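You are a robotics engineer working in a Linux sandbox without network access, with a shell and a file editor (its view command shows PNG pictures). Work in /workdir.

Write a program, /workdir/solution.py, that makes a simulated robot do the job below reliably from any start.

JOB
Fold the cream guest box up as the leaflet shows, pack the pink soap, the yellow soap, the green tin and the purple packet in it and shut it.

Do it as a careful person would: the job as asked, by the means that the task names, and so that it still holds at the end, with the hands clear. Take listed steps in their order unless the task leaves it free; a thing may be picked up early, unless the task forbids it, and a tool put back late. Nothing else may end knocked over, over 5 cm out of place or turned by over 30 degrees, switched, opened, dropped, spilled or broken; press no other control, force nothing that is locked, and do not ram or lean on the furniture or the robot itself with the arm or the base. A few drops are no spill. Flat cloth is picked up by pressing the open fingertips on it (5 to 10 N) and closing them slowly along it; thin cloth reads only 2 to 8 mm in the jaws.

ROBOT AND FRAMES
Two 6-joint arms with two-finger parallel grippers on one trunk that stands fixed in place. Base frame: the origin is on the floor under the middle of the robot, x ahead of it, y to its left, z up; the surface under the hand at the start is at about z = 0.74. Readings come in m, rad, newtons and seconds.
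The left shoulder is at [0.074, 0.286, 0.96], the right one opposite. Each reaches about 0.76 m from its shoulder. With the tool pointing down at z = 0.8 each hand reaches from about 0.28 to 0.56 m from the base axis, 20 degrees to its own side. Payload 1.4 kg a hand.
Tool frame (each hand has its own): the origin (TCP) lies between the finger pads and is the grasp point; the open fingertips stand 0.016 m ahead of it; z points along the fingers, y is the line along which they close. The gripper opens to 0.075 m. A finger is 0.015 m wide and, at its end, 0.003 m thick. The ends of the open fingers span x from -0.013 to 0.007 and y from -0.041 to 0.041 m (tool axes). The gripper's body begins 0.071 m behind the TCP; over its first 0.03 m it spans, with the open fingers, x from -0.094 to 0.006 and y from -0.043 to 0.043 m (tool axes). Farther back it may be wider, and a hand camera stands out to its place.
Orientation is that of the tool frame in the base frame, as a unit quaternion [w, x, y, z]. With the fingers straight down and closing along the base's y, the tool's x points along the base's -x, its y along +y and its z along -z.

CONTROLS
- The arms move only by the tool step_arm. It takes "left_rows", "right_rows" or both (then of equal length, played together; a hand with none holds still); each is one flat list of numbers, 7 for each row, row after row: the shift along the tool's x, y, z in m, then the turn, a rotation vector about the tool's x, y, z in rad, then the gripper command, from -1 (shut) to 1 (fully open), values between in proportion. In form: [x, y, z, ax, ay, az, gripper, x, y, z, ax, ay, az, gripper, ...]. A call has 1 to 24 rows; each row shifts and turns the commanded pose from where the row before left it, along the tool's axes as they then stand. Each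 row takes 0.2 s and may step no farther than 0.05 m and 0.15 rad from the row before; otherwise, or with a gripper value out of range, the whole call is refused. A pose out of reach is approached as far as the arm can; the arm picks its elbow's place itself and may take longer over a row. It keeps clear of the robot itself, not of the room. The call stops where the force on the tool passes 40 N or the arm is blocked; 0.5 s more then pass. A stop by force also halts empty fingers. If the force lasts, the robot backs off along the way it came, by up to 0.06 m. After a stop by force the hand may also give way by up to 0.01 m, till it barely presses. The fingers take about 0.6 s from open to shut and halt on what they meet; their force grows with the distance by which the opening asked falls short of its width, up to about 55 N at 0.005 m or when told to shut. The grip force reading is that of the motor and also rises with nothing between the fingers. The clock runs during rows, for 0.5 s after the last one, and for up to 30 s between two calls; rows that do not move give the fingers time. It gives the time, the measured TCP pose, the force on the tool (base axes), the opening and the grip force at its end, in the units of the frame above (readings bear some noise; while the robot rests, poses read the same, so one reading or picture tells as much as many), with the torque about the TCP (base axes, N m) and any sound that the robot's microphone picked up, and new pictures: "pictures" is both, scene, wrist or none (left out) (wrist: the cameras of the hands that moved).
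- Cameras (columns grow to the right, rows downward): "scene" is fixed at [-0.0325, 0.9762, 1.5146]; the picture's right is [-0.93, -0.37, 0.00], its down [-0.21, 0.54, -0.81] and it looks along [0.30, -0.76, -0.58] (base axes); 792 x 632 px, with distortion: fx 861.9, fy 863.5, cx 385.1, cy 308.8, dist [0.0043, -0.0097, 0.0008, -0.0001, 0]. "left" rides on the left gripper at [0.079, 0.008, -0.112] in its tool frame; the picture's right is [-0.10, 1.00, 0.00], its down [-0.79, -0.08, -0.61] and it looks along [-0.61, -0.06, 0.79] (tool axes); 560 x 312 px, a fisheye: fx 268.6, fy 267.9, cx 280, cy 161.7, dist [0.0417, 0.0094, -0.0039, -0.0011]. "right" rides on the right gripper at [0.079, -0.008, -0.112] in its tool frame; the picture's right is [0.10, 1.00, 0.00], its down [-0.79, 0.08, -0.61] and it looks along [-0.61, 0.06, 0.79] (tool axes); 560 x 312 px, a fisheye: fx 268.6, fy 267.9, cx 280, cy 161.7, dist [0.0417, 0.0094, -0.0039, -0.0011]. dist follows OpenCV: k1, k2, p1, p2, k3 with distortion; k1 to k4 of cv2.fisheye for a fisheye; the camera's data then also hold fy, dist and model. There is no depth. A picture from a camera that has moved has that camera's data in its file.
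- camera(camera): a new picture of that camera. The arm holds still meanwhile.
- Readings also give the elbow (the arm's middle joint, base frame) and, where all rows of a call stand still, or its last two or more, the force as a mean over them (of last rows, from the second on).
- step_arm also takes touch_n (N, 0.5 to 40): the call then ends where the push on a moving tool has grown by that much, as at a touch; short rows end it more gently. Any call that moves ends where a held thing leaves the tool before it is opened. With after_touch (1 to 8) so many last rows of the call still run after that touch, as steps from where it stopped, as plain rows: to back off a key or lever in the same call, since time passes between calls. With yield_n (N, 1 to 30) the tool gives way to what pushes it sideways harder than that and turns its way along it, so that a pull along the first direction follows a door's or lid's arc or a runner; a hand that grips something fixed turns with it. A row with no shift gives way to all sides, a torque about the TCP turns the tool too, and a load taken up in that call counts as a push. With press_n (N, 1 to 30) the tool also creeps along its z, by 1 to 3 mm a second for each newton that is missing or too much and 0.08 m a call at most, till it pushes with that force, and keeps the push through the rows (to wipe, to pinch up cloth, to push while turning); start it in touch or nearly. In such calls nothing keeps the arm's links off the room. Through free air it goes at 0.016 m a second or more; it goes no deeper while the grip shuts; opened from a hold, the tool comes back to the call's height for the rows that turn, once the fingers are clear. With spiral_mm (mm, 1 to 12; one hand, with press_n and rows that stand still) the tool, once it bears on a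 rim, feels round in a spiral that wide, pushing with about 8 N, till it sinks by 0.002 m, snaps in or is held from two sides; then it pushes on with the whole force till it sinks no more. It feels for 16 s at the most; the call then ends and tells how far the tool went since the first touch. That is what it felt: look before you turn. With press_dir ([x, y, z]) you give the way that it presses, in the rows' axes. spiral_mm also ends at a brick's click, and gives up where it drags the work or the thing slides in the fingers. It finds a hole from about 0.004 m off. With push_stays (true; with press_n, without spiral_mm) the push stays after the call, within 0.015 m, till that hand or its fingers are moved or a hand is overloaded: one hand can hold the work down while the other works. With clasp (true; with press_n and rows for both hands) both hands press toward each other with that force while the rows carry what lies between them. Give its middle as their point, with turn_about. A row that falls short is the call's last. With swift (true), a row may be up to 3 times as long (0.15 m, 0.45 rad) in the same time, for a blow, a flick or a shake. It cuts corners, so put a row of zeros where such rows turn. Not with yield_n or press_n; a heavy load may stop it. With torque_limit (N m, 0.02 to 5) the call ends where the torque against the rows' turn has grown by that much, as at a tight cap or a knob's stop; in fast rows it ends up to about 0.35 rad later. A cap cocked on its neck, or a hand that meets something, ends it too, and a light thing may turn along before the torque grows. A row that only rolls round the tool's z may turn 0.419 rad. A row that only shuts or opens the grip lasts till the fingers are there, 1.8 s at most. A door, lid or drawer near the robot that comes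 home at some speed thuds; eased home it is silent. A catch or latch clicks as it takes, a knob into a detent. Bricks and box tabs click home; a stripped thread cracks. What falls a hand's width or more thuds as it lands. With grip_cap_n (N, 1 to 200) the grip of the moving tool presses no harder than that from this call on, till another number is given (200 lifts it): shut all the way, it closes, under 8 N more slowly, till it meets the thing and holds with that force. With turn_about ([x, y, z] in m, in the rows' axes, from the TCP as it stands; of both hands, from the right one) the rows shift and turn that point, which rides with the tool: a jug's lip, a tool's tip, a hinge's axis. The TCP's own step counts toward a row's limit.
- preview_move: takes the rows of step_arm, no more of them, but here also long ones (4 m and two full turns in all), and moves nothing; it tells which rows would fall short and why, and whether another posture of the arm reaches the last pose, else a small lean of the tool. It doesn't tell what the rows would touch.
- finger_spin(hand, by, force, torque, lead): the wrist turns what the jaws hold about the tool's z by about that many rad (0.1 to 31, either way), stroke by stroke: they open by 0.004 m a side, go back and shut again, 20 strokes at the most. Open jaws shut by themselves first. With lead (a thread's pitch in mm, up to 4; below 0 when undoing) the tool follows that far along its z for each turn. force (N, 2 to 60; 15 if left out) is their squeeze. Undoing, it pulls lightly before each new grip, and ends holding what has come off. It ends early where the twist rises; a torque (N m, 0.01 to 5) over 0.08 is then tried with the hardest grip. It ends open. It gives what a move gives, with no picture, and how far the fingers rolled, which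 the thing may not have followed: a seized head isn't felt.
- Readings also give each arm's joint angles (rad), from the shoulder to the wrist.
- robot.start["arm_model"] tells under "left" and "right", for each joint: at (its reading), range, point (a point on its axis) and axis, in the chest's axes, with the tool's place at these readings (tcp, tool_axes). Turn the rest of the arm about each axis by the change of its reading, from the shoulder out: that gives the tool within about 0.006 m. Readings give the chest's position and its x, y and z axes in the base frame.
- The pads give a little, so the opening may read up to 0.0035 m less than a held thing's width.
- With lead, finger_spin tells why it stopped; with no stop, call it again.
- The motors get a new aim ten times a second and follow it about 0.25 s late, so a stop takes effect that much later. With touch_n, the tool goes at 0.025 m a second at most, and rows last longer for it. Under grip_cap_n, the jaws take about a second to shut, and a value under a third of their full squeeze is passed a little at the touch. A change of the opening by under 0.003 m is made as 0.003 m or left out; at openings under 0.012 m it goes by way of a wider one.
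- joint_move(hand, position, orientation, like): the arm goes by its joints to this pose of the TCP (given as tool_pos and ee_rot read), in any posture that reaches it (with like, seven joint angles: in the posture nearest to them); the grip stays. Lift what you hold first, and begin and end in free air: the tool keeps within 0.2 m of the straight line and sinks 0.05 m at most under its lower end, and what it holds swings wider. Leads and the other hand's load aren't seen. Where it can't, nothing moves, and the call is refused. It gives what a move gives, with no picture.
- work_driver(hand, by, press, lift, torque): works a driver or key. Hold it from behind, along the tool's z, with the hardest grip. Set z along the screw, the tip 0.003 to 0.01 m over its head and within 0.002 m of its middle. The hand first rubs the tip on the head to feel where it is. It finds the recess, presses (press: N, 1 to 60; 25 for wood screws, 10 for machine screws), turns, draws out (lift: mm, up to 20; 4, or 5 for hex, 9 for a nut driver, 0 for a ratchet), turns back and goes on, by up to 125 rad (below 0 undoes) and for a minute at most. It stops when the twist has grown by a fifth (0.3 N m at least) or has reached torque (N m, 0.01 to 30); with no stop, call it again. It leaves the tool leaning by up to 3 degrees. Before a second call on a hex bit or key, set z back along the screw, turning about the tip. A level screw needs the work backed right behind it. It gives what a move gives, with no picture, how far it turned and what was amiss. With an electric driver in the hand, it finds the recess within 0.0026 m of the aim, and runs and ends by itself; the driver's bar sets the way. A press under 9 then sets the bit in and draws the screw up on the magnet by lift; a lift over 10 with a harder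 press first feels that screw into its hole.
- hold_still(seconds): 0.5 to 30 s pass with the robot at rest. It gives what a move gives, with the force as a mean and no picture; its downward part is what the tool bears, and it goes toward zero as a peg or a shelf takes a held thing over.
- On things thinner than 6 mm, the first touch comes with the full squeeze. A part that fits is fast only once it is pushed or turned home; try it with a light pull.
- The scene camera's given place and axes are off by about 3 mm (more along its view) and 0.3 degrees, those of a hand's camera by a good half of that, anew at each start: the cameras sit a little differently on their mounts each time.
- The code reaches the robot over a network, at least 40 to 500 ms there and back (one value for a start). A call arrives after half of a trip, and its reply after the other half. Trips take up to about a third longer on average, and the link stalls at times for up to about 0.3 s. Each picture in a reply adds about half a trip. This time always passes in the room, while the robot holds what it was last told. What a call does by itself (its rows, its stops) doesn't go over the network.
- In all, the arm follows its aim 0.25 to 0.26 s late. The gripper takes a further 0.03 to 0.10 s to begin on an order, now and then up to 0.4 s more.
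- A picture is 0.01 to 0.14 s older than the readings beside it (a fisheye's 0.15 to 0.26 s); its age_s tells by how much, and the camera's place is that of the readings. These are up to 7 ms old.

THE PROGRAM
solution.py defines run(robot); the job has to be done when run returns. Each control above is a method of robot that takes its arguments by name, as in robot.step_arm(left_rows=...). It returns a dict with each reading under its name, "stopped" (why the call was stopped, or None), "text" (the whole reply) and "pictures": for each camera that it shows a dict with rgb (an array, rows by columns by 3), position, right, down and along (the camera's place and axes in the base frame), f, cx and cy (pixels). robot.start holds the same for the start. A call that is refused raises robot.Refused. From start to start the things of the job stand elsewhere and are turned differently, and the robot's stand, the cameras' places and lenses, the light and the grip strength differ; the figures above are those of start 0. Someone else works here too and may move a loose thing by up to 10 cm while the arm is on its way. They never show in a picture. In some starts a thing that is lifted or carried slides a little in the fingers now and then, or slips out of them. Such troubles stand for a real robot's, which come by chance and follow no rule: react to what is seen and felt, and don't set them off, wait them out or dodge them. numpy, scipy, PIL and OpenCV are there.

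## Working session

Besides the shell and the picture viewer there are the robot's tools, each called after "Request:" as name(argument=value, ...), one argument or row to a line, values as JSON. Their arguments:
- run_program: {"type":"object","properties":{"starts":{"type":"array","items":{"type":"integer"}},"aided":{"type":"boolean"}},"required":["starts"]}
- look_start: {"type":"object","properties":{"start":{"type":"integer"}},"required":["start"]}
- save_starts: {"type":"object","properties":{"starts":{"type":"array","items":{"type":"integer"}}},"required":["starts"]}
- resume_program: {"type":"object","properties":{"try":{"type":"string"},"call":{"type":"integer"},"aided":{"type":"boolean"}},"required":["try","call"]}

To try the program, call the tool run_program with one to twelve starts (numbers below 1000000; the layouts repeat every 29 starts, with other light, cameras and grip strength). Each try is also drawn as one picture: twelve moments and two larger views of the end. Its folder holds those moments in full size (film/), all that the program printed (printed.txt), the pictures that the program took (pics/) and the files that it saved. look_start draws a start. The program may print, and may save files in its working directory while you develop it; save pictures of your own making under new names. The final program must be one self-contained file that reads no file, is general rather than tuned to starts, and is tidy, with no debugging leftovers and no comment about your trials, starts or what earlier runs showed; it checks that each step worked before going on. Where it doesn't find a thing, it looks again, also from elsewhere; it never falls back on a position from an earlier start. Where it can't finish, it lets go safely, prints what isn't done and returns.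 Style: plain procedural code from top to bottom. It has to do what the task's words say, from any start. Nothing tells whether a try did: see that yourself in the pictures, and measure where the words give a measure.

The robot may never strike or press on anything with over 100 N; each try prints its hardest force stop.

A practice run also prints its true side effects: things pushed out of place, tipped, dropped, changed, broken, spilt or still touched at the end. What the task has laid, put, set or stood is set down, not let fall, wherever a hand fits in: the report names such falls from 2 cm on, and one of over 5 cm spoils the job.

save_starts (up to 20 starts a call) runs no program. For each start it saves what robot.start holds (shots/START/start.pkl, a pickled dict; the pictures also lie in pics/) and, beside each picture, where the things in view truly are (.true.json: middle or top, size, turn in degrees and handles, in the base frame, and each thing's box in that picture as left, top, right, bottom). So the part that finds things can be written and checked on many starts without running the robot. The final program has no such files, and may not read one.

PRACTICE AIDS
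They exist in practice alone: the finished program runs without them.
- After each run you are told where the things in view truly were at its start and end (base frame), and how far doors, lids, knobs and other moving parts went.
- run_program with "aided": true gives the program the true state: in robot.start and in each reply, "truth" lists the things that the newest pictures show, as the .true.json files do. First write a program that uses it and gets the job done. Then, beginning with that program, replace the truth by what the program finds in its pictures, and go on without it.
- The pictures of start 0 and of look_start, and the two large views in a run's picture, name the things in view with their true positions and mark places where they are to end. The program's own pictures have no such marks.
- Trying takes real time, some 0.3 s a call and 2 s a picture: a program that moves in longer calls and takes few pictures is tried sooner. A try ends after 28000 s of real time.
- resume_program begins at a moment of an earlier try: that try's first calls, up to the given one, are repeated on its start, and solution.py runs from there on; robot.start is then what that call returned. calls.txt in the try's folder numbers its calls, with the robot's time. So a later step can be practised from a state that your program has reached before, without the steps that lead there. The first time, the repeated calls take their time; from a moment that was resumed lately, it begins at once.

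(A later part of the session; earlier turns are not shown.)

View /workdir/v/b.jpg

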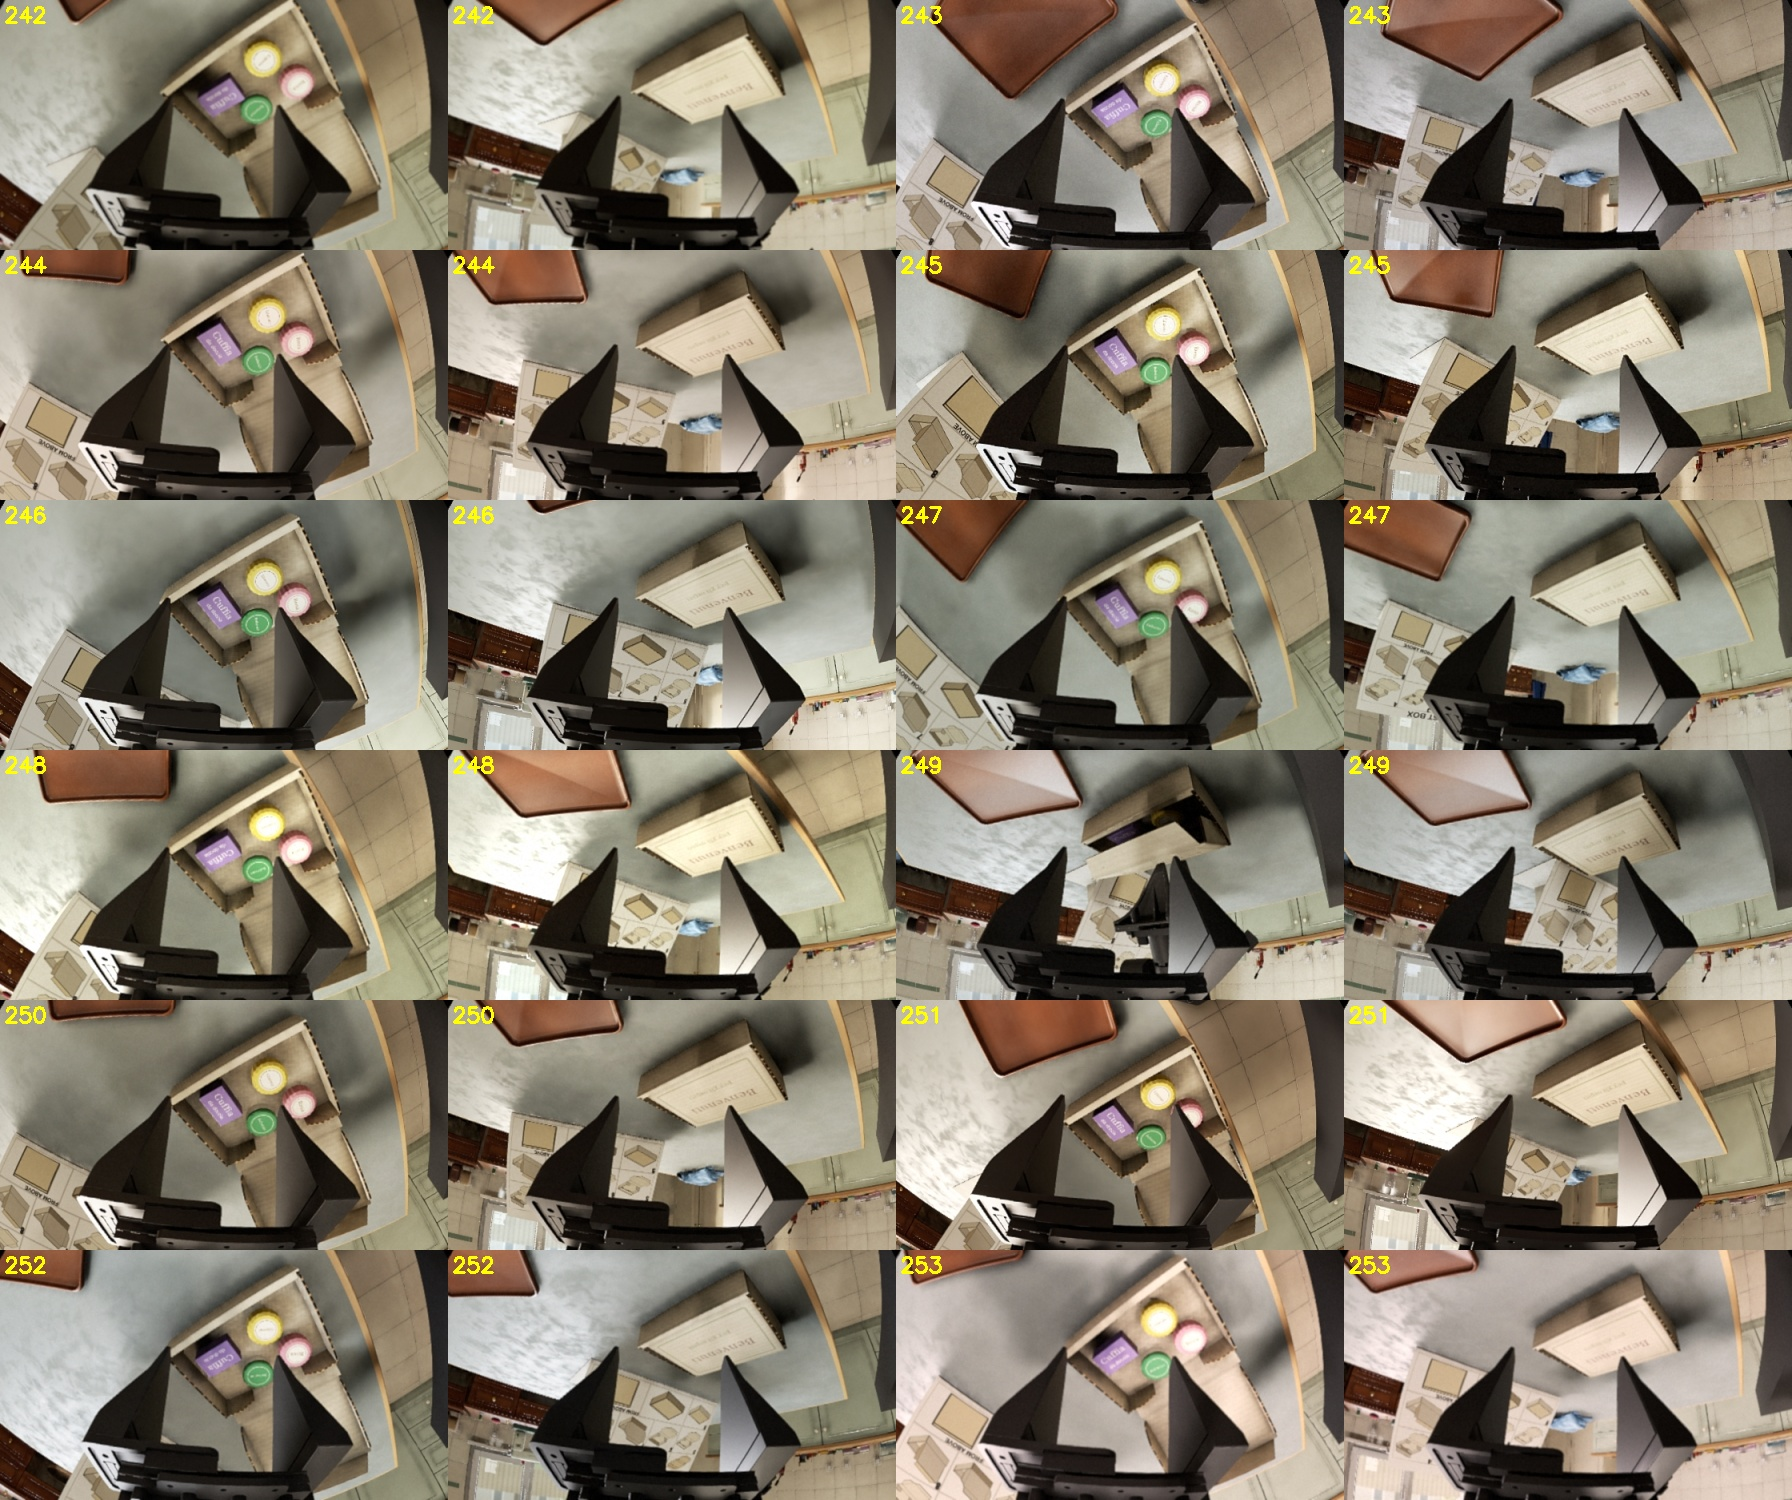

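```bash
cd /workdir && export OMP_NUM_THREADS=1 OPENBLAS_NUM_THREADS=1 && grep -n -i "stop\|limit" runs/088_start243/calls.txt runs/088_start245/calls.txt | head; sed -n '/^def draw_box_nearer/,/^def [a-z_]*(/p' src/80_pack.py; sed -n '/^def pin_base/,/^def [a-z_]*(/p' src/70_fold.py; sed -n '/^def pin(/,/^def [a-z_]*(/p' src/*.py; python3 - <<'E'
import glob,cv2,numpy as np
key=lambda f:int(f.split('/')[-1].split('_')[0])
r=sorted(glob.glob('/workdir/runs/088_start249/pics/*_right.png'),key=key)
t=[cv2.imread(f) for f in r[-6:]]
cv2.imwrite('/workdir/v/c.jpg',np.vstack([np.hstack(t[:3]),np.hstack(t[3:])]))
E
```

```text
def draw_box_nearer():
    """The right hand, which still pins the base, pulls the box to where it reaches all of the inside."""
    x, y, _ = room.folding_place
    room.work_place = np.array([np.clip(room.near_edge + 92, min(x, 370), x), y - 70, 0])
    stand_by()
    if arms['right'].pinning:
        drag('right', room.work_place)
    look_from('right', (0, -20, 90), packing_attitude(90))


def pack_thing(name):
def pin_base(yaw=0):
    """Have the right hand hold the base down, with the box turned by yaw."""
    if room.work_place[2] != yaw or not arms['right'].pinning or has_slid('right'):
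        free_hands()
        x, y, _ = room.folding_place
        room.work_place = np.array([np.clip(390, x, x + 0.4 * abs(yaw)), max(y - 40, EASIEST_PLACE[1]), yaw])
        bring_to_work_place(16)
        rise('left', 190)
        stand_by()
        pin('right', (10 if yaw else -3, 5, CARD), attitude(-25 - yaw, 38, -110 - yaw), 18)


def look_at_lid(name, low, high):
def pin(hand, p, R, force):
    """Hold the box down with the shut fingers."""
    arms[hand].finger = 0
    rise(hand, 70)
    travel(hand, np.add(p, [0, 0, 65]), R, 0)
    move(hand, to(np.add(p, [0, 0, 10])), speed=25)
    move(hand, to(p), to(push=(0, 0, -3)), to(push=(0, 0, -force)), speed=5)
    arms[hand].pinning = p, R, force


def unpin(hand):
```

View /workdir/v/c.jpg

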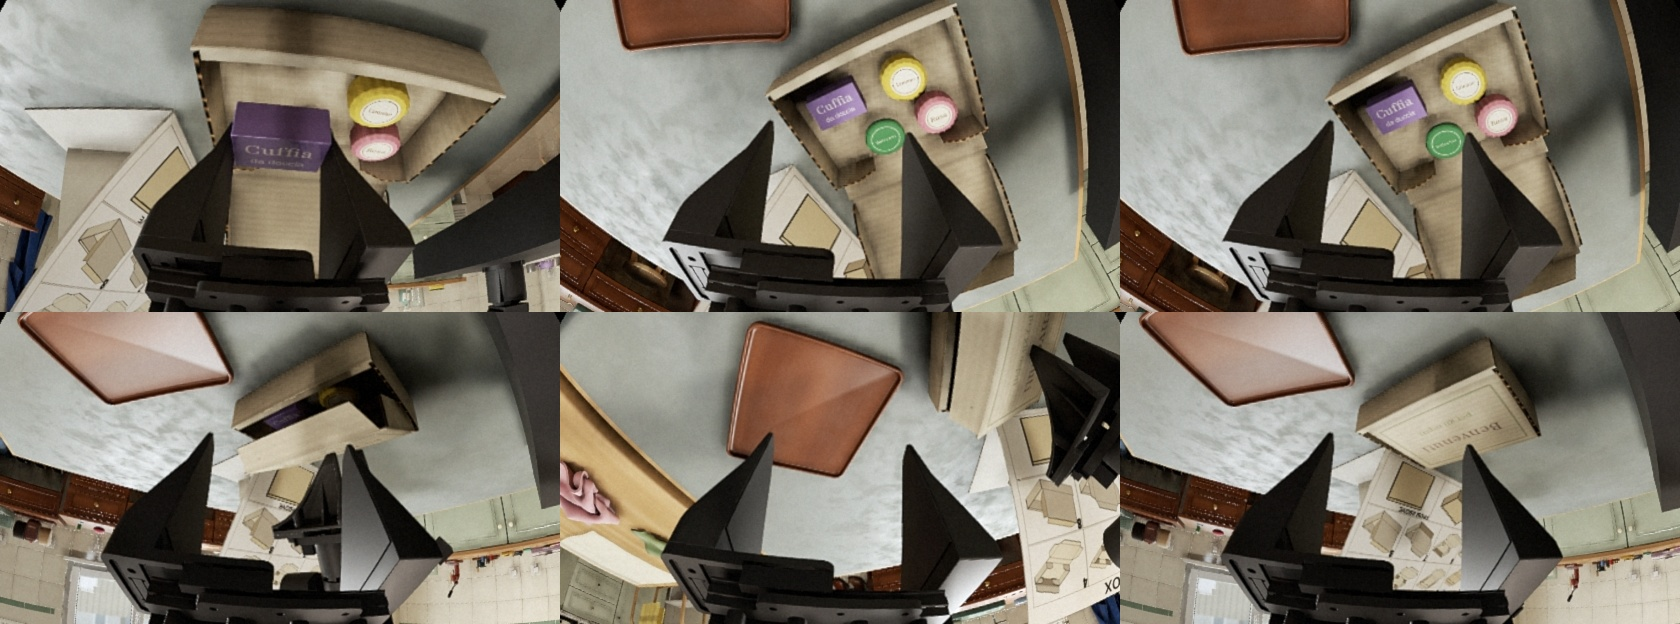

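Request:
run_program(
  starts=[254,255,256,257,258,259,260,261,262,263,264,265],
)

```text
start 254: the program ran to its end; ended at 1397 s after 739 calls; force stops 0; side effects: none; picture: runs/089_start254/film.png
truly, at the start (base frame, m): cream guest box middle [0.539, 0.201, 0.741], turned 34.0 degrees; pink soap middle [0.568, -0.05, 0.756], turned -154.0 degrees; cream guest box inside top [0.538, 0.203, 0.743], turned 34.0 degrees; yellow soap middle [0.493, -0.087, 0.756], turned -154.0 degrees; green tin middle [0.602, -0.119, 0.755], turned -154.0 degrees; purple packet middle [0.526, -0.155, 0.756], turned -154.0 degrees; cream guest box left back ear middle [0.403, 0.212, 0.741], turned to 0.0 degrees (shut 90.0, open 0.0); cream guest box left lid wing middle [0.363, 0.287, 0.741], turned to 0.0 degrees (shut 90.0, open 0.0); cream guest box left side middle [0.451, 0.141, 0.741], turned to 0.0 degrees (shut 90.0, open 0.0); damp guest towel middle [0.502, -0.622, 0.775], its own corners [[0.593, -0.591, 0.763], [0.494, -0.536, 0.763], [0.344, -0.714, 0.763], [0.599, -0.728, 0.764]], 49% lying open; cream guest box back wall middle [0.49, 0.273, 0.741], turned to -0.0 degrees (shut 90.0, open 0.0); cream guest box lid middle [0.444, 0.339, 0.741], turned to 0.0 degrees (shut 90.0, open 0.0); muddy handkerchief middle [0.147, -0.582, 0.761], its own corners [[0.267, -0.502, 0.761], [0.074, -0.462, 0.761], [0.033, -0.657, 0.761], [0.226, -0.697, 0.761]], 100% lying open; cream guest box left front ear middle [0.501, 0.069, 0.741], turned to -0.0 degrees (shut 90.0, open 0.0); cream guest box lid flap middle [0.401, 0.403, 0.741], turned to 0.0 degrees (shut 90.0, open 0.0); cream guest box front wall middle [0.587, 0.13, 0.741],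 turned to -0.0 degrees (shut 90.0, open 0.0)
truly, at the end (base frame, m): cream guest box middle [0.387, 0.078, 0.741], turned -8.0 degrees; cream guest box inside top [0.387, 0.08, 0.743], turned -8.0 degrees; cream guest box wall top middle [0.379, 0.015, 0.78], turned to 95.0 degrees (shut 90.0, open 0.0); cream guest box front wall middle [0.378, 0.012, 0.761], turned to 89.3 degrees (shut 90.0, open 0.0); cream guest box left front ear middle [0.317, 0.024, 0.761], turned to 89.5 degrees (shut 90.0, open 0.0); cream guest box inner wall middle [0.379, 0.019, 0.761], turned to 84.0 degrees (shut 90.0, open 0.0); cream guest box back wall middle [0.396, 0.145, 0.761], turned to 87.0 degrees (shut 90.0, open 0.0); cherry wood tray middle [0.545, -0.099, 0.746], turned -153.0 degrees; cream guest box left lid wing middle [0.307, 0.094, 0.763], turned to 91.8 degrees (shut 90.0, open 0.0); cream guest box left side middle [0.301, 0.09, 0.761], turned to 89.9 degrees (shut 90.0, open 0.0); cream guest box lid middle [0.388, 0.085, 0.777], turned to 96.1 degrees (shut 90.0, open 0.0); muddy handkerchief middle [0.147, -0.582, 0.761], its own corners [[0.267, -0.502, 0.761], [0.074, -0.462, 0.761], [0.033, -0.657, 0.761], [0.226, -0.697, 0.761]], 100% lying open; cream guest box right side middle [0.473, 0.067, 0.761], turned to 89.8 degrees (shut 90.0, open 0.0); damp guest towel middle [0.502, -0.622, 0.775], its own corners [[0.593, -0.591, 0.763], [0.494, -0.536, 0.763], [0.344, -0.714, 0.763], [0.599, -0.728, 0.764]], 49% lying open
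truly, parts that move: cream guest box left back ear turns from 90 (shut) to 0 (open) degrees: 0 at the start, -11.3 to 146.2 on the way, 89.3 at the end; cream guest box left lid wing turns from 90 (shut) to 0 (open) degrees: 0 at the start, 0 to 154.9 on the way, 91.8 at the end; cream guest box left side turns from 90 (shut) to 0 (open) degrees: 0 at the start, 0 to 141.4 on the way, 89.9 at the end; cream guest box back wall turns from 90 (shut) to 0 (open) degrees: -0 at the start, -0.2 to 90.7 on the way, 87 at the end; cream guest box lid turns from 90 (shut) to 0 (open) degrees: 0 at the start, 0 to 96.1 on the way, 96.1 at the end; cream guest box left front ear turns from 90 (shut) to 0 (open) degrees: -0 at the start, -10.9 to 147 on the way, 89.5 at the end; cream guest box lid flap turns from 90 (shut) to 0 (open) degrees: 0 at the start, -17.7 to 97 on the way, 83.2 at the end; cream guest box front wall turns from 90 (shut) to 0 (open) degrees: -0 at the start, -1 to 90.8 on the way, 89.3 at the end
pack was stopped: the pink soap is not between the fingers
the box is folded, packed and shut

start 255: the program ran to its end; ended at 1566 s after 816 calls; force stops 1, the hardest at 40 N; side effects: none; picture: runs/089_start255/film.png
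truly, at the start (base frame, m): cream guest box middle [0.406, 0.219, 0.741], turned -28.0 degrees; pink soap middle [0.348, -0.244, 0.756], turned 89.0 degrees; cream guest box inside top [0.407, 0.221, 0.743], turned -28.0 degrees; yellow soap middle [0.349, -0.16, 0.756], turned 89.0 degrees; green tin middle [0.272, -0.243, 0.755], turned 89.0 degrees; purple packet middle [0.273, -0.159, 0.756], turned 89.0 degrees; cream guest box inner wall middle [0.344, 0.103, 0.741], turned to 0.0 degrees (shut 90.0, open 0.0); cream guest box wall top middle [0.355, 0.123, 0.741], turned to -0.0 degrees (shut 90.0, open 0.0); cherry wood tray middle [0.31, -0.201, 0.746], turned 89.0 degrees; cream guest box front wall middle [0.365, 0.143, 0.741], turned to -0.0 degrees (shut 90.0, open 0.0); cream guest box left front ear middle [0.271, 0.192, 0.741], turned to -0.0 degrees (shut 90.0, open 0.0); cream guest box left side middle [0.312, 0.269, 0.741], turned to 0.0 degrees (shut 90.0, open 0.0); cream guest box right front ear middle [0.458, 0.092, 0.741], turned to -0.0 degrees (shut 90.0, open 0.0); cream guest box right side middle [0.5, 0.169, 0.741], turned to 0.0 degrees (shut 90.0, open 0.0); cream guest box back wall middle [0.446, 0.295, 0.741], turned to -0.0 degrees (shut 90.0, open 0.0); cream guest box left back ear middle [0.353, 0.344, 0.741], turned to 0.0 degrees (shut 90.0, open 0.0)
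truly, at the end (base frame, m): cream guest box middle [0.377, 0.081, 0.741], turned -9.0 degrees; cream guest box inside top [0.377, 0.082, 0.743], turned -9.0 degrees; cherry wood tray middle [0.31, -0.201, 0.746], turned 89.0 degrees; cream guest box left back ear middle [0.324, 0.154, 0.761], turned to 89.3 degrees (shut 90.0, open 0.0); cream guest box wall top middle [0.367, 0.018, 0.78], turned to 94.9 degrees (shut 90.0, open 0.0); cream guest box front wall middle [0.366, 0.015, 0.761], turned to 89.3 degrees (shut 90.0, open 0.0); cream guest box left front ear middle [0.305, 0.028, 0.761], turned to 89.5 degrees (shut 90.0, open 0.0); cream guest box inner wall middle [0.367, 0.022, 0.761], turned to 84.0 degrees (shut 90.0, open 0.0); cream guest box back wall middle [0.388, 0.147, 0.761], turned to 87.0 degrees (shut 90.0, open 0.0); cream guest box left lid wing middle [0.298, 0.099, 0.763], turned to 91.9 degrees (shut 90.0, open 0.0); cream guest box left side middle [0.292, 0.095, 0.761], turned to 89.9 degrees (shut 90.0, open 0.0); cream guest box lid middle [0.378, 0.088, 0.777], turned to 96.1 degrees (shut 90.0, open 0.0); damp guest towel middle [0.402, -0.622, 0.775], its own corners [[0.493, -0.591, 0.763], [0.394, -0.536, 0.763], [0.244, -0.714, 0.763], [0.499, -0.728, 0.764]], 49% lying open; cream guest box right side middle [0.463, 0.067, 0.761], turned to 89.8 degrees (shut 90.0, open 0.0); muddy handkerchief middle [0.047, -0.582, 0.761], its own corners [[0.167, -0.502, 0.761], [-0.026, -0.462, 0.761], [-0.067, -0.657, 0.761], [0.126, -0.697, 0.761]], 100% lying open
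truly, parts that move: cream guest box inner wall turns from 90 (shut) to 0 (open) degrees: 0 at the start, -4.7 to 111.1 on the way, 84 at the end; cream guest box wall top turns from 90 (shut) to 0 (open) degrees: -0 at the start, -0.1 to 97.3 on the way, 94.9 at the end; cream guest box front wall turns from 90 (shut) to 0 (open) degrees: -0 at the start, -1.1 to 90.3 on the way, 89.3 at the end; cream guest box left front ear turns from 90 (shut) to 0 (open) degrees: -0 at the start, -16.8 to 146.6 on the way, 89.5 at the end; cream guest box left side turns from 90 (shut) to 0 (open) degrees: 0 at the start, 0 to 143.7 on the way, 89.9 at the end; cream guest box right front ear turns from 90 (shut) to 0 (open) degrees: -0 at the start, -27.8 to 146.8 on the way, 89.5 at the end; cream guest box right side turns from 90 (shut) to 0 (open) degrees: 0 at the start, 0 to 147.9 on the way, 89.8 at the end; cream guest box back wall turns from 90 (shut) to 0 (open) degrees: -0 at the start, -0.2 to 90.7 on the way, 87 at the end
lock_front was stopped: stopped in row 3 (left hand): the force on the tool passed its limit at 40 N (the readings are from after the stop)
the box is folded, packed and shut

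start 256: the program ran to its end; ended at 1369 s after 706 calls; force stops 0; side effects: none; picture: runs/089_start256/film.png
truly, at the start (base frame, m): cream guest box middle [0.401, 0.2, 0.741], turned 27.0 degrees; pink soap middle [0.499, -0.138, 0.756], turned 137.0 degrees; cream guest box inside top [0.4, 0.202, 0.743], turned 27.0 degrees; yellow soap middle [0.437, -0.081, 0.756], turned 137.0 degrees; green tin middle [0.447, -0.193, 0.755], turned 137.0 degrees; purple packet middle [0.385, -0.136, 0.756], turned 137.0 degrees; cream guest box left side middle [0.306, 0.152, 0.741], turned to 0.0 degrees (shut 90.0, open 0.0); cream guest box left back ear middle [0.268, 0.228, 0.741], turned to 0.0 degrees (shut 90.0, open 0.0); cream guest box left front ear middle [0.347, 0.074, 0.741], turned to -0.0 degrees (shut 90.0, open 0.0); cherry wood tray middle [0.442, -0.137, 0.746], turned 137.0 degrees; cream guest box back wall middle [0.361, 0.277, 0.741], turned to -0.0 degrees (shut 90.0, open 0.0); cream guest box front wall middle [0.44, 0.124, 0.741], turned to -0.0 degrees (shut 90.0, open 0.0); cream guest box left lid wing middle [0.238, 0.307, 0.741], turned to 0.0 degrees (shut 90.0, open 0.0); cream guest box wall top middle [0.451, 0.103, 0.741], turned to -0.0 degrees (shut 90.0, open 0.0); cream guest box inner wall middle [0.461, 0.083, 0.741], turned to 0.0 degrees (shut 90.0, open 0.0); cream guest box lid middle [0.324, 0.349, 0.741], turned to 0.0 degrees (shut 90.0, open 0.0)
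truly, at the end (base frame, m): cream guest box middle [0.376, 0.105, 0.741], turned -8.0 degrees; cream guest box inside top [0.376, 0.107, 0.743], turned -8.0 degrees; cherry wood tray middle [0.442, -0.137, 0.746], turned 137.0 degrees; cream guest box left back ear middle [0.322, 0.177, 0.761], turned to 89.3 degrees (shut 90.0, open 0.0); cream guest box back wall middle [0.386, 0.172, 0.761], turned to 87.0 degrees (shut 90.0, open 0.0); cream guest box wall top middle [0.366, 0.042, 0.78], turned to 94.9 degrees (shut 90.0, open 0.0); cream guest box front wall middle [0.366, 0.039, 0.761], turned to 89.3 degrees (shut 90.0, open 0.0); cream guest box left front ear middle [0.305, 0.051, 0.761], turned to 89.5 degrees (shut 90.0, open 0.0); cream guest box inner wall middle [0.367, 0.046, 0.761], turned to 84.0 degrees (shut 90.0, open 0.0); cream guest box left lid wing middle [0.296, 0.122, 0.763], turned to 92.0 degrees (shut 90.0, open 0.0); cream guest box left side middle [0.29, 0.118, 0.761], turned to 90.0 degrees (shut 90.0, open 0.0); cream guest box lid middle [0.377, 0.112, 0.777], turned to 96.1 degrees (shut 90.0, open 0.0); damp guest towel middle [0.402, -0.622, 0.775], its own corners [[0.493, -0.591, 0.763], [0.394, -0.536, 0.763], [0.244, -0.714, 0.763], [0.499, -0.728, 0.764]], 49% lying open; cream guest box right side middle [0.461, 0.092, 0.761], turned to 89.7 degrees (shut 90.0, open 0.0)
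truly, parts that move: cream guest box left side turns from 90 (shut) to 0 (open) degrees: 0 at the start, 0 to 142 on the way, 90 at the end; cream guest box left back ear turns from 90 (shut) to 0 (open) degrees: 0 at the start, -12.6 to 146.2 on the way, 89.3 at the end; cream guest box left front ear turns from 90 (shut) to 0 (open) degrees: -0 at the start, -12.3 to 147 on the way, 89.5 at the end; cream guest box back wall turns from 90 (shut) to 0 (open) degrees: -0 at the start, -0.2 to 90.7 on the way, 87 at the end; cream guest box front wall turns from 90 (shut) to 0 (open) degrees: -0 at the start, -1.3 to 90.8 on the way, 89.3 at the end; cream guest box left lid wing turns from 90 (shut) to 0 (open) degrees: 0 at the start, 0 to 155.2 on the way, 92 at the end; cream guest box wall top turns from 90 (shut) to 0 (open) degrees: -0 at the start, -0.2 to 98.7 on the way, 94.9 at the end; cream guest box inner wall turns from 90 (shut) to 0 (open) degrees: 0 at the start, -0.2 to 110.4 on the way, 84 at the end
the box is folded, packed and shut

start 257: the program ran to its end; ended at 2690 s after 1485 calls; force stops 1, the hardest at 40 N; side effects: none; picture: runs/089_start257/film.png
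truly, at the start (base frame, m): cream guest box middle [0.477, 0.159, 0.741], turned -62.0 degrees; pink soap middle [0.549, -0.231, 0.756], turned 69.0 degrees; cream guest box inside top [0.479, 0.16, 0.743], turned -62.0 degrees; yellow soap middle [0.58, -0.152, 0.756], turned 69.0 degrees; green tin middle [0.478, -0.203, 0.755], turned 69.0 degrees; purple packet middle [0.509, -0.125, 0.756], turned 69.0 degrees; cream guest box inner wall middle [0.361, 0.096, 0.741], turned to 0.0 degrees (shut 90.0, open 0.0); cream guest box left front ear middle [0.35, 0.21, 0.741], turned to -0.0 degrees (shut 90.0, open 0.0); cream guest box wall top middle [0.381, 0.107, 0.741], turned to -0.0 degrees (shut 90.0, open 0.0); cream guest box front wall middle [0.401, 0.118, 0.741], turned to -0.0 degrees (shut 90.0, open 0.0); cream guest box left side middle [0.427, 0.252, 0.741], turned to 0.0 degrees (shut 90.0, open 0.0); cream guest box right front ear middle [0.451, 0.024, 0.741], turned to -0.0 degrees (shut 90.0, open 0.0); muddy handkerchief middle [0.147, -0.632, 0.761], its own corners [[0.267, -0.552, 0.761], [0.074, -0.512, 0.761], [0.033, -0.707, 0.761], [0.226, -0.747, 0.761]], 100% lying open; cream guest box right side middle [0.528, 0.065, 0.741], turned to 0.0 degrees (shut 90.0, open 0.0); cream guest box left back ear middle [0.502, 0.292, 0.741], turned to 0.0 degrees (shut 90.0, open 0.0); cream guest box back wall middle [0.553, 0.2, 0.741], turned to -0.0 degrees (shut 90.0, open 0.0)
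truly, at the end (base frame, m): cream guest box middle [0.381, 0.15, 0.742], turned 1.0 degrees; pink soap middle [0.549, -0.231, 0.756], turned 69.0 degrees; cream guest box inside top [0.381, 0.151, 0.743], turned 1.0 degrees; yellow soap middle [0.58, -0.152, 0.756], turned 69.0 degrees; green tin middle [0.478, -0.203, 0.755], turned 69.0 degrees; purple packet middle [0.509, -0.125, 0.756], turned 69.0 degrees; cream guest box lid flap middle [0.379, 0.393, 0.741], turned to 0.0 degrees (shut 90.0, open 0.0); cream guest box left lid wing middle [0.283, 0.318, 0.742], turned to 0.0 degrees (shut 90.0, open 0.0); cream guest box lid middle [0.379, 0.317, 0.742], turned to -0.1 degrees (shut 90.0, open 0.0); cream guest box left back ear middle [0.315, 0.213, 0.762], turned to 86.3 degrees (shut 90.0, open 0.0); cream guest box right lid wing middle [0.476, 0.32, 0.742], turned to 0.0 degrees (shut 90.0, open 0.0); cream guest box back wall middle [0.38, 0.236, 0.742], turned to 0.0 degrees (shut 90.0, open 0.0); cherry wood tray middle [0.529, -0.178, 0.746], turned 69.0 degrees; cream guest box right back ear middle [0.445, 0.215, 0.761], turned to 86.6 degrees (shut 90.0, open 0.0); cream guest box left side middle [0.294, 0.148, 0.761], turned to 86.7 degrees (shut 90.0, open 0.0); cream guest box wall top middle [0.382, 0.058, 0.775], turned to 32.9 degrees (shut 90.0, open 0.0)
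truly, parts that move: cream guest box inner wall turns from 90 (shut) to 0 (open) degrees: 0 at the start, -4 to 127.5 on the way, 70.5 at the end; cream guest box left front ear turns from 90 (shut) to 0 (open) degrees: -0 at the start, -19.8 to 146.7 on the way, 87.3 at the end; cream guest box wall top turns from 90 (shut) to 0 (open) degrees: -0 at the start, -0.1 to 97.9 on the way, 32.9 at the end; cream guest box front wall turns from 90 (shut) to 0 (open) degrees: -0 at the start, -0.9 to 90.7 on the way, 50.2 at the end; cream guest box left side turns from 90 (shut) to 0 (open) degrees: 0 at the start, 0 to 144.9 on the way, 86.7 at the end; cream guest box right front ear turns from 90 (shut) to 0 (open) degrees: -0 at the start, -68.4 to 146.8 on the way, 87.4 at the end; cream guest box right side turns from 90 (shut) to 0 (open) degrees: 0 at the start, 0 to 159.5 on the way, 90.4 at the end; cream guest box left back ear turns from 90 (shut) to 0 (open) degrees: 0 at the start, -20.3 to 146.2 on the way, 86.3 at the end
turn_up was stopped: the right side is not between the fingers
turn_up was stopped: the right side is not between the fingers
lock_front was stopped: stopped in row 3 (left hand): the force on the tool passed its limit at 40 N (the readings are from after the stop)
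fold_front is begun again: the tabs of the front wall did not lock
fold_front is begun again: the tabs of the front wall did not lock
not done: folding the box, packing it, shutting it (the tabs of the front wall did not lock)

start 258: the program ran to its end; ended at 1482 s after 745 calls; force stops 0; side effects: none; picture: runs/089_start258/film.png
truly, at the start (base frame, m): cream guest box middle [0.461, 0.06, 0.741], turned 4.0 degrees; pink soap middle [0.365, -0.309, 0.756], turned 40.0 degrees; cream guest box inside top [0.46, 0.061, 0.743], turned 4.0 degrees; yellow soap middle [0.429, -0.255, 0.756], turned 40.0 degrees; green tin middle [0.316, -0.251, 0.755], turned 40.0 degrees; purple packet middle [0.38, -0.197, 0.756], turned 40.0 degrees; cream guest box left side middle [0.355, 0.053, 0.741], turned to 0.0 degrees (shut 90.0, open 0.0); cream guest box left front ear middle [0.361, -0.035, 0.741], turned to -0.0 degrees (shut 90.0, open 0.0); cherry wood tray middle [0.372, -0.253, 0.746], turned 40.0 degrees; cream guest box left back ear middle [0.349, 0.138, 0.741], turned to 0.0 degrees (shut 90.0, open 0.0); cream guest box front wall middle [0.466, -0.026, 0.741], turned to -0.0 degrees (shut 90.0, open 0.0); cream guest box wall top middle [0.468, -0.049, 0.741], turned to -0.0 degrees (shut 90.0, open 0.0); cream guest box inner wall middle [0.469, -0.072, 0.741], turned to 0.0 degrees (shut 90.0, open 0.0); cream guest box left lid wing middle [0.353, 0.223, 0.741], turned to 0.0 degrees (shut 90.0, open 0.0); cream guest box back wall middle [0.455, 0.146, 0.741], turned to -0.0 degrees (shut 90.0, open 0.0); cream guest box lid middle [0.45, 0.227, 0.741], turned to 0.0 degrees (shut 90.0, open 0.0)
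truly, at the end (base frame, m): cream guest box middle [0.367, 0.089, 0.741], turned -1.0 degrees; cream guest box inside top [0.367, 0.09, 0.743], turned -1.0 degrees; cherry wood tray middle [0.372, -0.253, 0.746], turned 40.0 degrees; cream guest box wall top middle [0.366, 0.025, 0.78], turned to 94.9 degrees (shut 90.0, open 0.0); cream guest box left front ear middle [0.303, 0.026, 0.761], turned to 89.5 degrees (shut 90.0, open 0.0); cream guest box front wall middle [0.365, 0.022, 0.761], turned to 89.3 degrees (shut 90.0, open 0.0); cream guest box back wall middle [0.368, 0.156, 0.761], turned to 87.0 degrees (shut 90.0, open 0.0); cream guest box inner wall middle [0.366, 0.029, 0.761], turned to 84.0 degrees (shut 90.0, open 0.0); cream guest box left lid wing middle [0.285, 0.096, 0.763], turned to 92.1 degrees (shut 90.0, open 0.0); cream guest box lid middle [0.367, 0.096, 0.777], turned to 96.1 degrees (shut 90.0, open 0.0); cream guest box left side middle [0.28, 0.09, 0.761], turned to 90.2 degrees (shut 90.0, open 0.0); cream guest box right side middle [0.453, 0.087, 0.761], turned to 89.8 degrees (shut 90.0, open 0.0); cream guest box right lid wing middle [0.449, 0.093, 0.763], turned to 90.3 degrees (shut 90.0, open 0.0)
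truly, parts that move: cream guest box left side turns from 90 (shut) to 0 (open) degrees: 0 at the start, 0 to 142 on the way, 90.2 at the end; cream guest box left front ear turns from 90 (shut) to 0 (open) degrees: -0 at the start, -12.3 to 146.9 on the way, 89.5 at the end; cream guest box left back ear turns from 90 (shut) to 0 (open) degrees: 0 at the start, -12.6 to 146.7 on the way, 89.3 at the end; cream guest box front wall turns from 90 (shut) to 0 (open) degrees: -0 at the start, -1.2 to 90.5 on the way, 89.3 at the end; cream guest box wall top turns from 90 (shut) to 0 (open) degrees: -0 at the start, -0.1 to 98.3 on the way, 94.9 at the end; cream guest box inner wall turns from 90 (shut) to 0 (open) degrees: 0 at the start, -5 to 110.8 on the way, 84 at the end; cream guest box left lid wing turns from 90 (shut) to 0 (open) degrees: 0 at the start, 0 to 155.6 on the way, 92.1 at the end; cream guest box back wall turns from 90 (shut) to 0 (open) degrees: -0 at the start, -0.3 to 90.7 on the way, 87 at the end
the box is folded, packed and shut

start 259: the program ran to its end; ended at 1699 s after 752 calls; force stops 0; side effects: none; picture: runs/089_start259/film.png
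truly, at the start (base frame, m): cream guest box middle [0.426, 0.121, 0.741], turned -33.0 degrees; pink soap middle [0.355, -0.293, 0.756], turned 27.0 degrees; cream guest box inside top [0.427, 0.123, 0.743], turned -33.0 degrees; yellow soap middle [0.43, -0.256, 0.756], turned 27.0 degrees; green tin middle [0.321, -0.225, 0.755], turned 27.0 degrees; purple packet middle [0.396, -0.188, 0.756], turned 27.0 degrees; cherry wood tray middle [0.376, -0.241, 0.746], turned 27.0 degrees; cream guest box left front ear middle [0.289, 0.107, 0.741], turned to -0.0 degrees (shut 90.0, open 0.0); cream guest box inner wall middle [0.353, 0.011, 0.741], turned to 0.0 degrees (shut 90.0, open 0.0); cream guest box wall top middle [0.366, 0.03, 0.741], turned to -0.0 degrees (shut 90.0, open 0.0); cream guest box front wall middle [0.378, 0.049, 0.741], turned to -0.0 degrees (shut 90.0, open 0.0); cream guest box left side middle [0.337, 0.18, 0.741], turned to 0.0 degrees (shut 90.0, open 0.0); cream guest box right front ear middle [0.466, -0.01, 0.741], turned to -0.0 degrees (shut 90.0, open 0.0); cream guest box left back ear middle [0.384, 0.251, 0.741], turned to 0.0 degrees (shut 90.0, open 0.0); cream guest box right side middle [0.514, 0.063, 0.741], turned to 0.0 degrees (shut 90.0, open 0.0); cream guest box back wall middle [0.473, 0.193, 0.741], turned to -0.0 degrees (shut 90.0, open 0.0)
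truly, at the end (base frame, m): cream guest box middle [0.376, 0.084, 0.741], turned -5.0 degrees; cream guest box inside top [0.376, 0.086, 0.743], turned -5.0 degrees; cherry wood tray middle [0.376, -0.241, 0.746], turned 27.0 degrees; cream guest box wall top middle [0.371, 0.021, 0.78], turned to 94.9 degrees (shut 90.0, open 0.0); cream guest box back wall middle [0.382, 0.151, 0.761], turned to 87.0 degrees (shut 90.0, open 0.0); cream guest box front wall middle [0.371, 0.017, 0.761], turned to 89.3 degrees (shut 90.0, open 0.0); cream guest box left front ear middle [0.309, 0.026, 0.761], turned to 89.5 degrees (shut 90.0, open 0.0); cream guest box inner wall middle [0.371, 0.024, 0.761], turned to 84.0 degrees (shut 90.0, open 0.0); cream guest box left lid wing middle [0.296, 0.096, 0.763], turned to 91.9 degrees (shut 90.0, open 0.0); cream guest box left side middle [0.29, 0.091, 0.761], turned to 89.9 degrees (shut 90.0, open 0.0); cream guest box lid middle [0.377, 0.091, 0.777], turned to 96.1 degrees (shut 90.0, open 0.0); cream guest box right side middle [0.463, 0.077, 0.761], turned to 89.7 degrees (shut 90.0, open 0.0)
truly, parts that move: cream guest box left front ear turns from 90 (shut) to 0 (open) degrees: -0 at the start, -6 to 146.7 on the way, 89.5 at the end; cream guest box inner wall turns from 90 (shut) to 0 (open) degrees: 0 at the start, -3.5 to 110.6 on the way, 84 at the end; cream guest box wall top turns from 90 (shut) to 0 (open) degrees: -0 at the start, -0.1 to 98 on the way, 94.9 at the end; cream guest box front wall turns from 90 (shut) to 0 (open) degrees: -0 at the start, -2.1 to 90 on the way, 89.3 at the end; cream guest box left side turns from 90 (shut) to 0 (open) degrees: 0 at the start, 0 to 138.7 on the way, 89.9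 at the end; cream guest box right front ear turns from 90 (shut) to 0 (open) degrees: -0 at the start, -20.3 to 146.3 on the way, 89.5 at the end; cream guest box left back ear turns from 90 (shut) to 0 (open) degrees: 0 at the start, -6.3 to 146.6 on the way, 89.3 at the end; cream guest box right side turns from 90 (shut) to 0 (open) degrees: 0 at the start, 0 to 145.1 on the way, 89.7 at the end
turn_up was stopped: the right side is not between the fingers
the box is folded, packed and shut

start 260: the program ran to its end; ended at 1579 s after 744 calls; force stops 0; side effects: none; picture: runs/089_start260/film.png
truly, at the start (base frame, m): cream guest box middle [0.433, 0.158, 0.741], turned -20.0 degrees; pink soap middle [0.253, -0.054, 0.756], turned -88.0 degrees; cream guest box inside top [0.434, 0.159, 0.743], turned -20.0 degrees; yellow soap middle [0.256, -0.138, 0.756], turned -88.0 degrees; green tin middle [0.329, -0.051, 0.755], turned -88.0 degrees; purple packet middle [0.332, -0.135, 0.756], turned -88.0 degrees; cream guest box left front ear middle [0.304, 0.111, 0.741], turned to -0.0 degrees (shut 90.0, open 0.0); cream guest box wall top middle [0.397, 0.055, 0.741], turned to -0.0 degrees (shut 90.0, open 0.0); cream guest box front wall middle [0.404, 0.076, 0.741], turned to -0.0 degrees (shut 90.0, open 0.0); cream guest box inner wall middle [0.389, 0.034, 0.741], turned to 0.0 degrees (shut 90.0, open 0.0); cherry wood tray middle [0.292, -0.095, 0.746], turned -88.0 degrees; cream guest box left side middle [0.333, 0.193, 0.741], turned to 0.0 degrees (shut 90.0, open 0.0); cream guest box left back ear middle [0.362, 0.274, 0.741], turned to 0.0 degrees (shut 90.0, open 0.0); cream guest box right front ear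 middle [0.504, 0.04, 0.741], turned to -0.0 degrees (shut 90.0, open 0.0); cream guest box back wall middle [0.462, 0.239, 0.741], turned to -0.0 degrees (shut 90.0, open 0.0); cream guest box right side middle [0.533, 0.122, 0.741], turned to 0.0 degrees (shut 90.0, open 0.0)
truly, at the end (base frame, m): cream guest box middle [0.355, 0.117, 0.741], turned -4.0 degrees; cream guest box inside top [0.355, 0.119, 0.743], turned -4.0 degrees; cherry wood tray middle [0.292, -0.095, 0.746], turned -88.0 degrees; cream guest box left back ear middle [0.296, 0.185, 0.761], turned to 89.3 degrees (shut 90.0, open 0.0); cream guest box back wall middle [0.36, 0.184, 0.761], turned to 87.0 degrees (shut 90.0, open 0.0); cream guest box wall top middle [0.35, 0.054, 0.78], turned to 94.9 degrees (shut 90.0, open 0.0); cream guest box left lid wing middle [0.274, 0.129, 0.763], turned to 92.1 degrees (shut 90.0, open 0.0); cream guest box lid middle [0.356, 0.124, 0.777], turned to 96.1 degrees (shut 90.0, open 0.0); cream guest box front wall middle [0.35, 0.05, 0.761], turned to 89.3 degrees (shut 90.0, open 0.0); cream guest box left side middle [0.269, 0.124, 0.761], turned to 90.1 degrees (shut 90.0, open 0.0); cream guest box left front ear middle [0.288, 0.059, 0.761], turned to 89.5 degrees (shut 90.0, open 0.0); cream guest box inner wall middle [0.35, 0.057, 0.761], turned to 84.0 degrees (shut 90.0, open 0.0); cream guest box lid flap middle [0.351, 0.062, 0.759], turned to 83.2 degrees (shut 90.0, open 0.0); cream guest box right side middle [0.441, 0.11, 0.761], turned to 89.7 degrees (shut 90.0, open 0.0); damp guest towel middle [0.402, -0.622, 0.775], its own corners [[0.493, -0.591, 0.763], [0.394, -0.536, 0.763], [0.244, -0.714, 0.763], [0.499, -0.728, 0.764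]], 49% lying open
truly, parts that move: cream guest box left front ear turns from 90 (shut) to 0 (open) degrees: -0 at the start, -21.1 to 146.1 on the way, 89.5 at the end; cream guest box wall top turns from 90 (shut) to 0 (open) degrees: -0 at the start, -0.1 to 97.6 on the way, 94.9 at the end; cream guest box front wall turns from 90 (shut) to 0 (open) degrees: -0 at the start, -0.9 to 90 on the way, 89.3 at the end; cream guest box inner wall turns from 90 (shut) to 0 (open) degrees: 0 at the start, 0 to 110.7 on the way, 84 at the end; cream guest box left side turns from 90 (shut) to 0 (open) degrees: 0 at the start, 0 to 145.4 on the way, 90.1 at the end; cream guest box left back ear turns from 90 (shut) to 0 (open) degrees: 0 at the start, -21.6 to 147.2 on the way, 89.3 at the end; cream guest box right front ear turns from 90 (shut) to 0 (open) degrees: -0 at the start, -27.8 to 146.2 on the way, 89.5 at the end; cream guest box back wall turns from 90 (shut) to 0 (open) degrees: -0 at the start, -0.2 to 90.7 on the way, 87 at the end
the box is folded, packed and shut

start 261: the program ran to its end; ended at 1339 s after 747 calls; force stops 0; side effects: none; picture: runs/089_start261/film.png
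truly, at the start (base frame, m): cream guest box middle [0.377, 0.099, 0.741], turned -10.0 degrees; pink soap middle [0.31, -0.202, 0.756], turned -114.0 degrees; cream guest box inside top [0.377, 0.101, 0.743], turned -10.0 degrees; yellow soap middle [0.277, -0.279, 0.756], turned -114.0 degrees; green tin middle [0.38, -0.232, 0.755], turned -114.0 degrees; purple packet middle [0.346, -0.309, 0.756], turned -114.0 degrees; cream guest box left front ear middle [0.257, 0.032, 0.741], turned to -0.0 degrees (shut 90.0, open 0.0); cherry wood tray middle [0.328, -0.256, 0.746], turned -114.0 degrees; cream guest box left side middle [0.272, 0.118, 0.741], turned to 0.0 degrees (shut 90.0, open 0.0); cream guest box front wall middle [0.362, 0.014, 0.741], turned to -0.0 degrees (shut 90.0, open 0.0); cream guest box wall top middle [0.358, -0.008, 0.741], turned to -0.0 degrees (shut 90.0, open 0.0); cream guest box inner wall middle [0.354, -0.03, 0.741], turned to 0.0 degrees (shut 90.0, open 0.0); cream guest box left back ear middle [0.287, 0.202, 0.741], turned to 0.0 degrees (shut 90.0, open 0.0); cream guest box back wall middle [0.392, 0.184, 0.741], turned to -0.0 degrees (shut 90.0, open 0.0); cream guest box right front ear middle [0.466, -0.005, 0.741], turned to -0.0 degrees (shut 90.0, open 0.0); cream guest box right side middle [0.481, 0.081, 0.741], turned to 0.0 degrees (shut 90.0, open 0.0)
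truly, at the end (base frame, m): cream guest box middle [0.376, 0.081, 0.741], turned -6.0 degrees; cream guest box inside top [0.376, 0.082, 0.743], turned -6.0 degrees; cherry wood tray middle [0.328, -0.256, 0.746], turned -114.0 degrees; cream guest box wall top middle [0.369, 0.018, 0.78], turned to 94.9 degrees (shut 90.0, open 0.0); cream guest box front wall middle [0.369, 0.014, 0.761], turned to 89.3 degrees (shut 90.0, open 0.0); cream guest box left front ear middle [0.307, 0.024, 0.761], turned to 89.5 degrees (shut 90.0, open 0.0); cream guest box inner wall middle [0.37, 0.021, 0.761], turned to 84.0 degrees (shut 90.0, open 0.0); cream guest box back wall middle [0.383, 0.148, 0.761], turned to 87.0 degrees (shut 90.0, open 0.0); cream guest box left lid wing middle [0.296, 0.095, 0.763], turned to 92.3 degrees (shut 90.0, open 0.0); cream guest box left side middle [0.29, 0.09, 0.761], turned to 89.9 degrees (shut 90.0, open 0.0); cream guest box lid middle [0.377, 0.088, 0.777], turned to 96.1 degrees (shut 90.0, open 0.0); cream guest box right side middle [0.462, 0.072, 0.761], turned to 89.8 degrees (shut 90.0, open 0.0); cream guest box right lid wing middle [0.458, 0.077, 0.763], turned to 91.2 degrees (shut 90.0, open 0.0)
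truly, parts that move: cream guest box left front ear turns from 90 (shut) to 0 (open) degrees: -0 at the start, -16 to 146.3 on the way, 89.5 at the end; cream guest box left side turns from 90 (shut) to 0 (open) degrees: 0 at the start, 0 to 143.4 on the way, 89.9 at the end; cream guest box front wall turns from 90 (shut) to 0 (open) degrees: -0 at the start, -1.8 to 90.7 on the way, 89.3 at the end; cream guest box wall top turns from 90 (shut) to 0 (open) degrees: -0 at the start, -0.4 to 98.1 on the way, 94.9 at the end; cream guest box inner wall turns from 90 (shut) to 0 (open) degrees: 0 at the start, -0.6 to 111.2 on the way, 84 at the end; cream guest box left back ear turns from 90 (shut) to 0 (open) degrees: 0 at the start, -16.5 to 146.2 on the way, 89.3 at the end; cream guest box back wall turns from 90 (shut) to 0 (open) degrees: -0 at the start, -0.2 to 90.7 on the way, 87 at the end; cream guest box right front ear turns from 90 (shut) to 0 (open) degrees: -0 at the start, -27.7 to 146.8 on the way, 89.5 at the end
pack was stopped: the green tin has been moved
the box is folded, packed and shut

start 262: the program ran to its end; ended at 1526 s after 702 calls; force stops 0; side effects: none; picture: runs/089_start262/film.png
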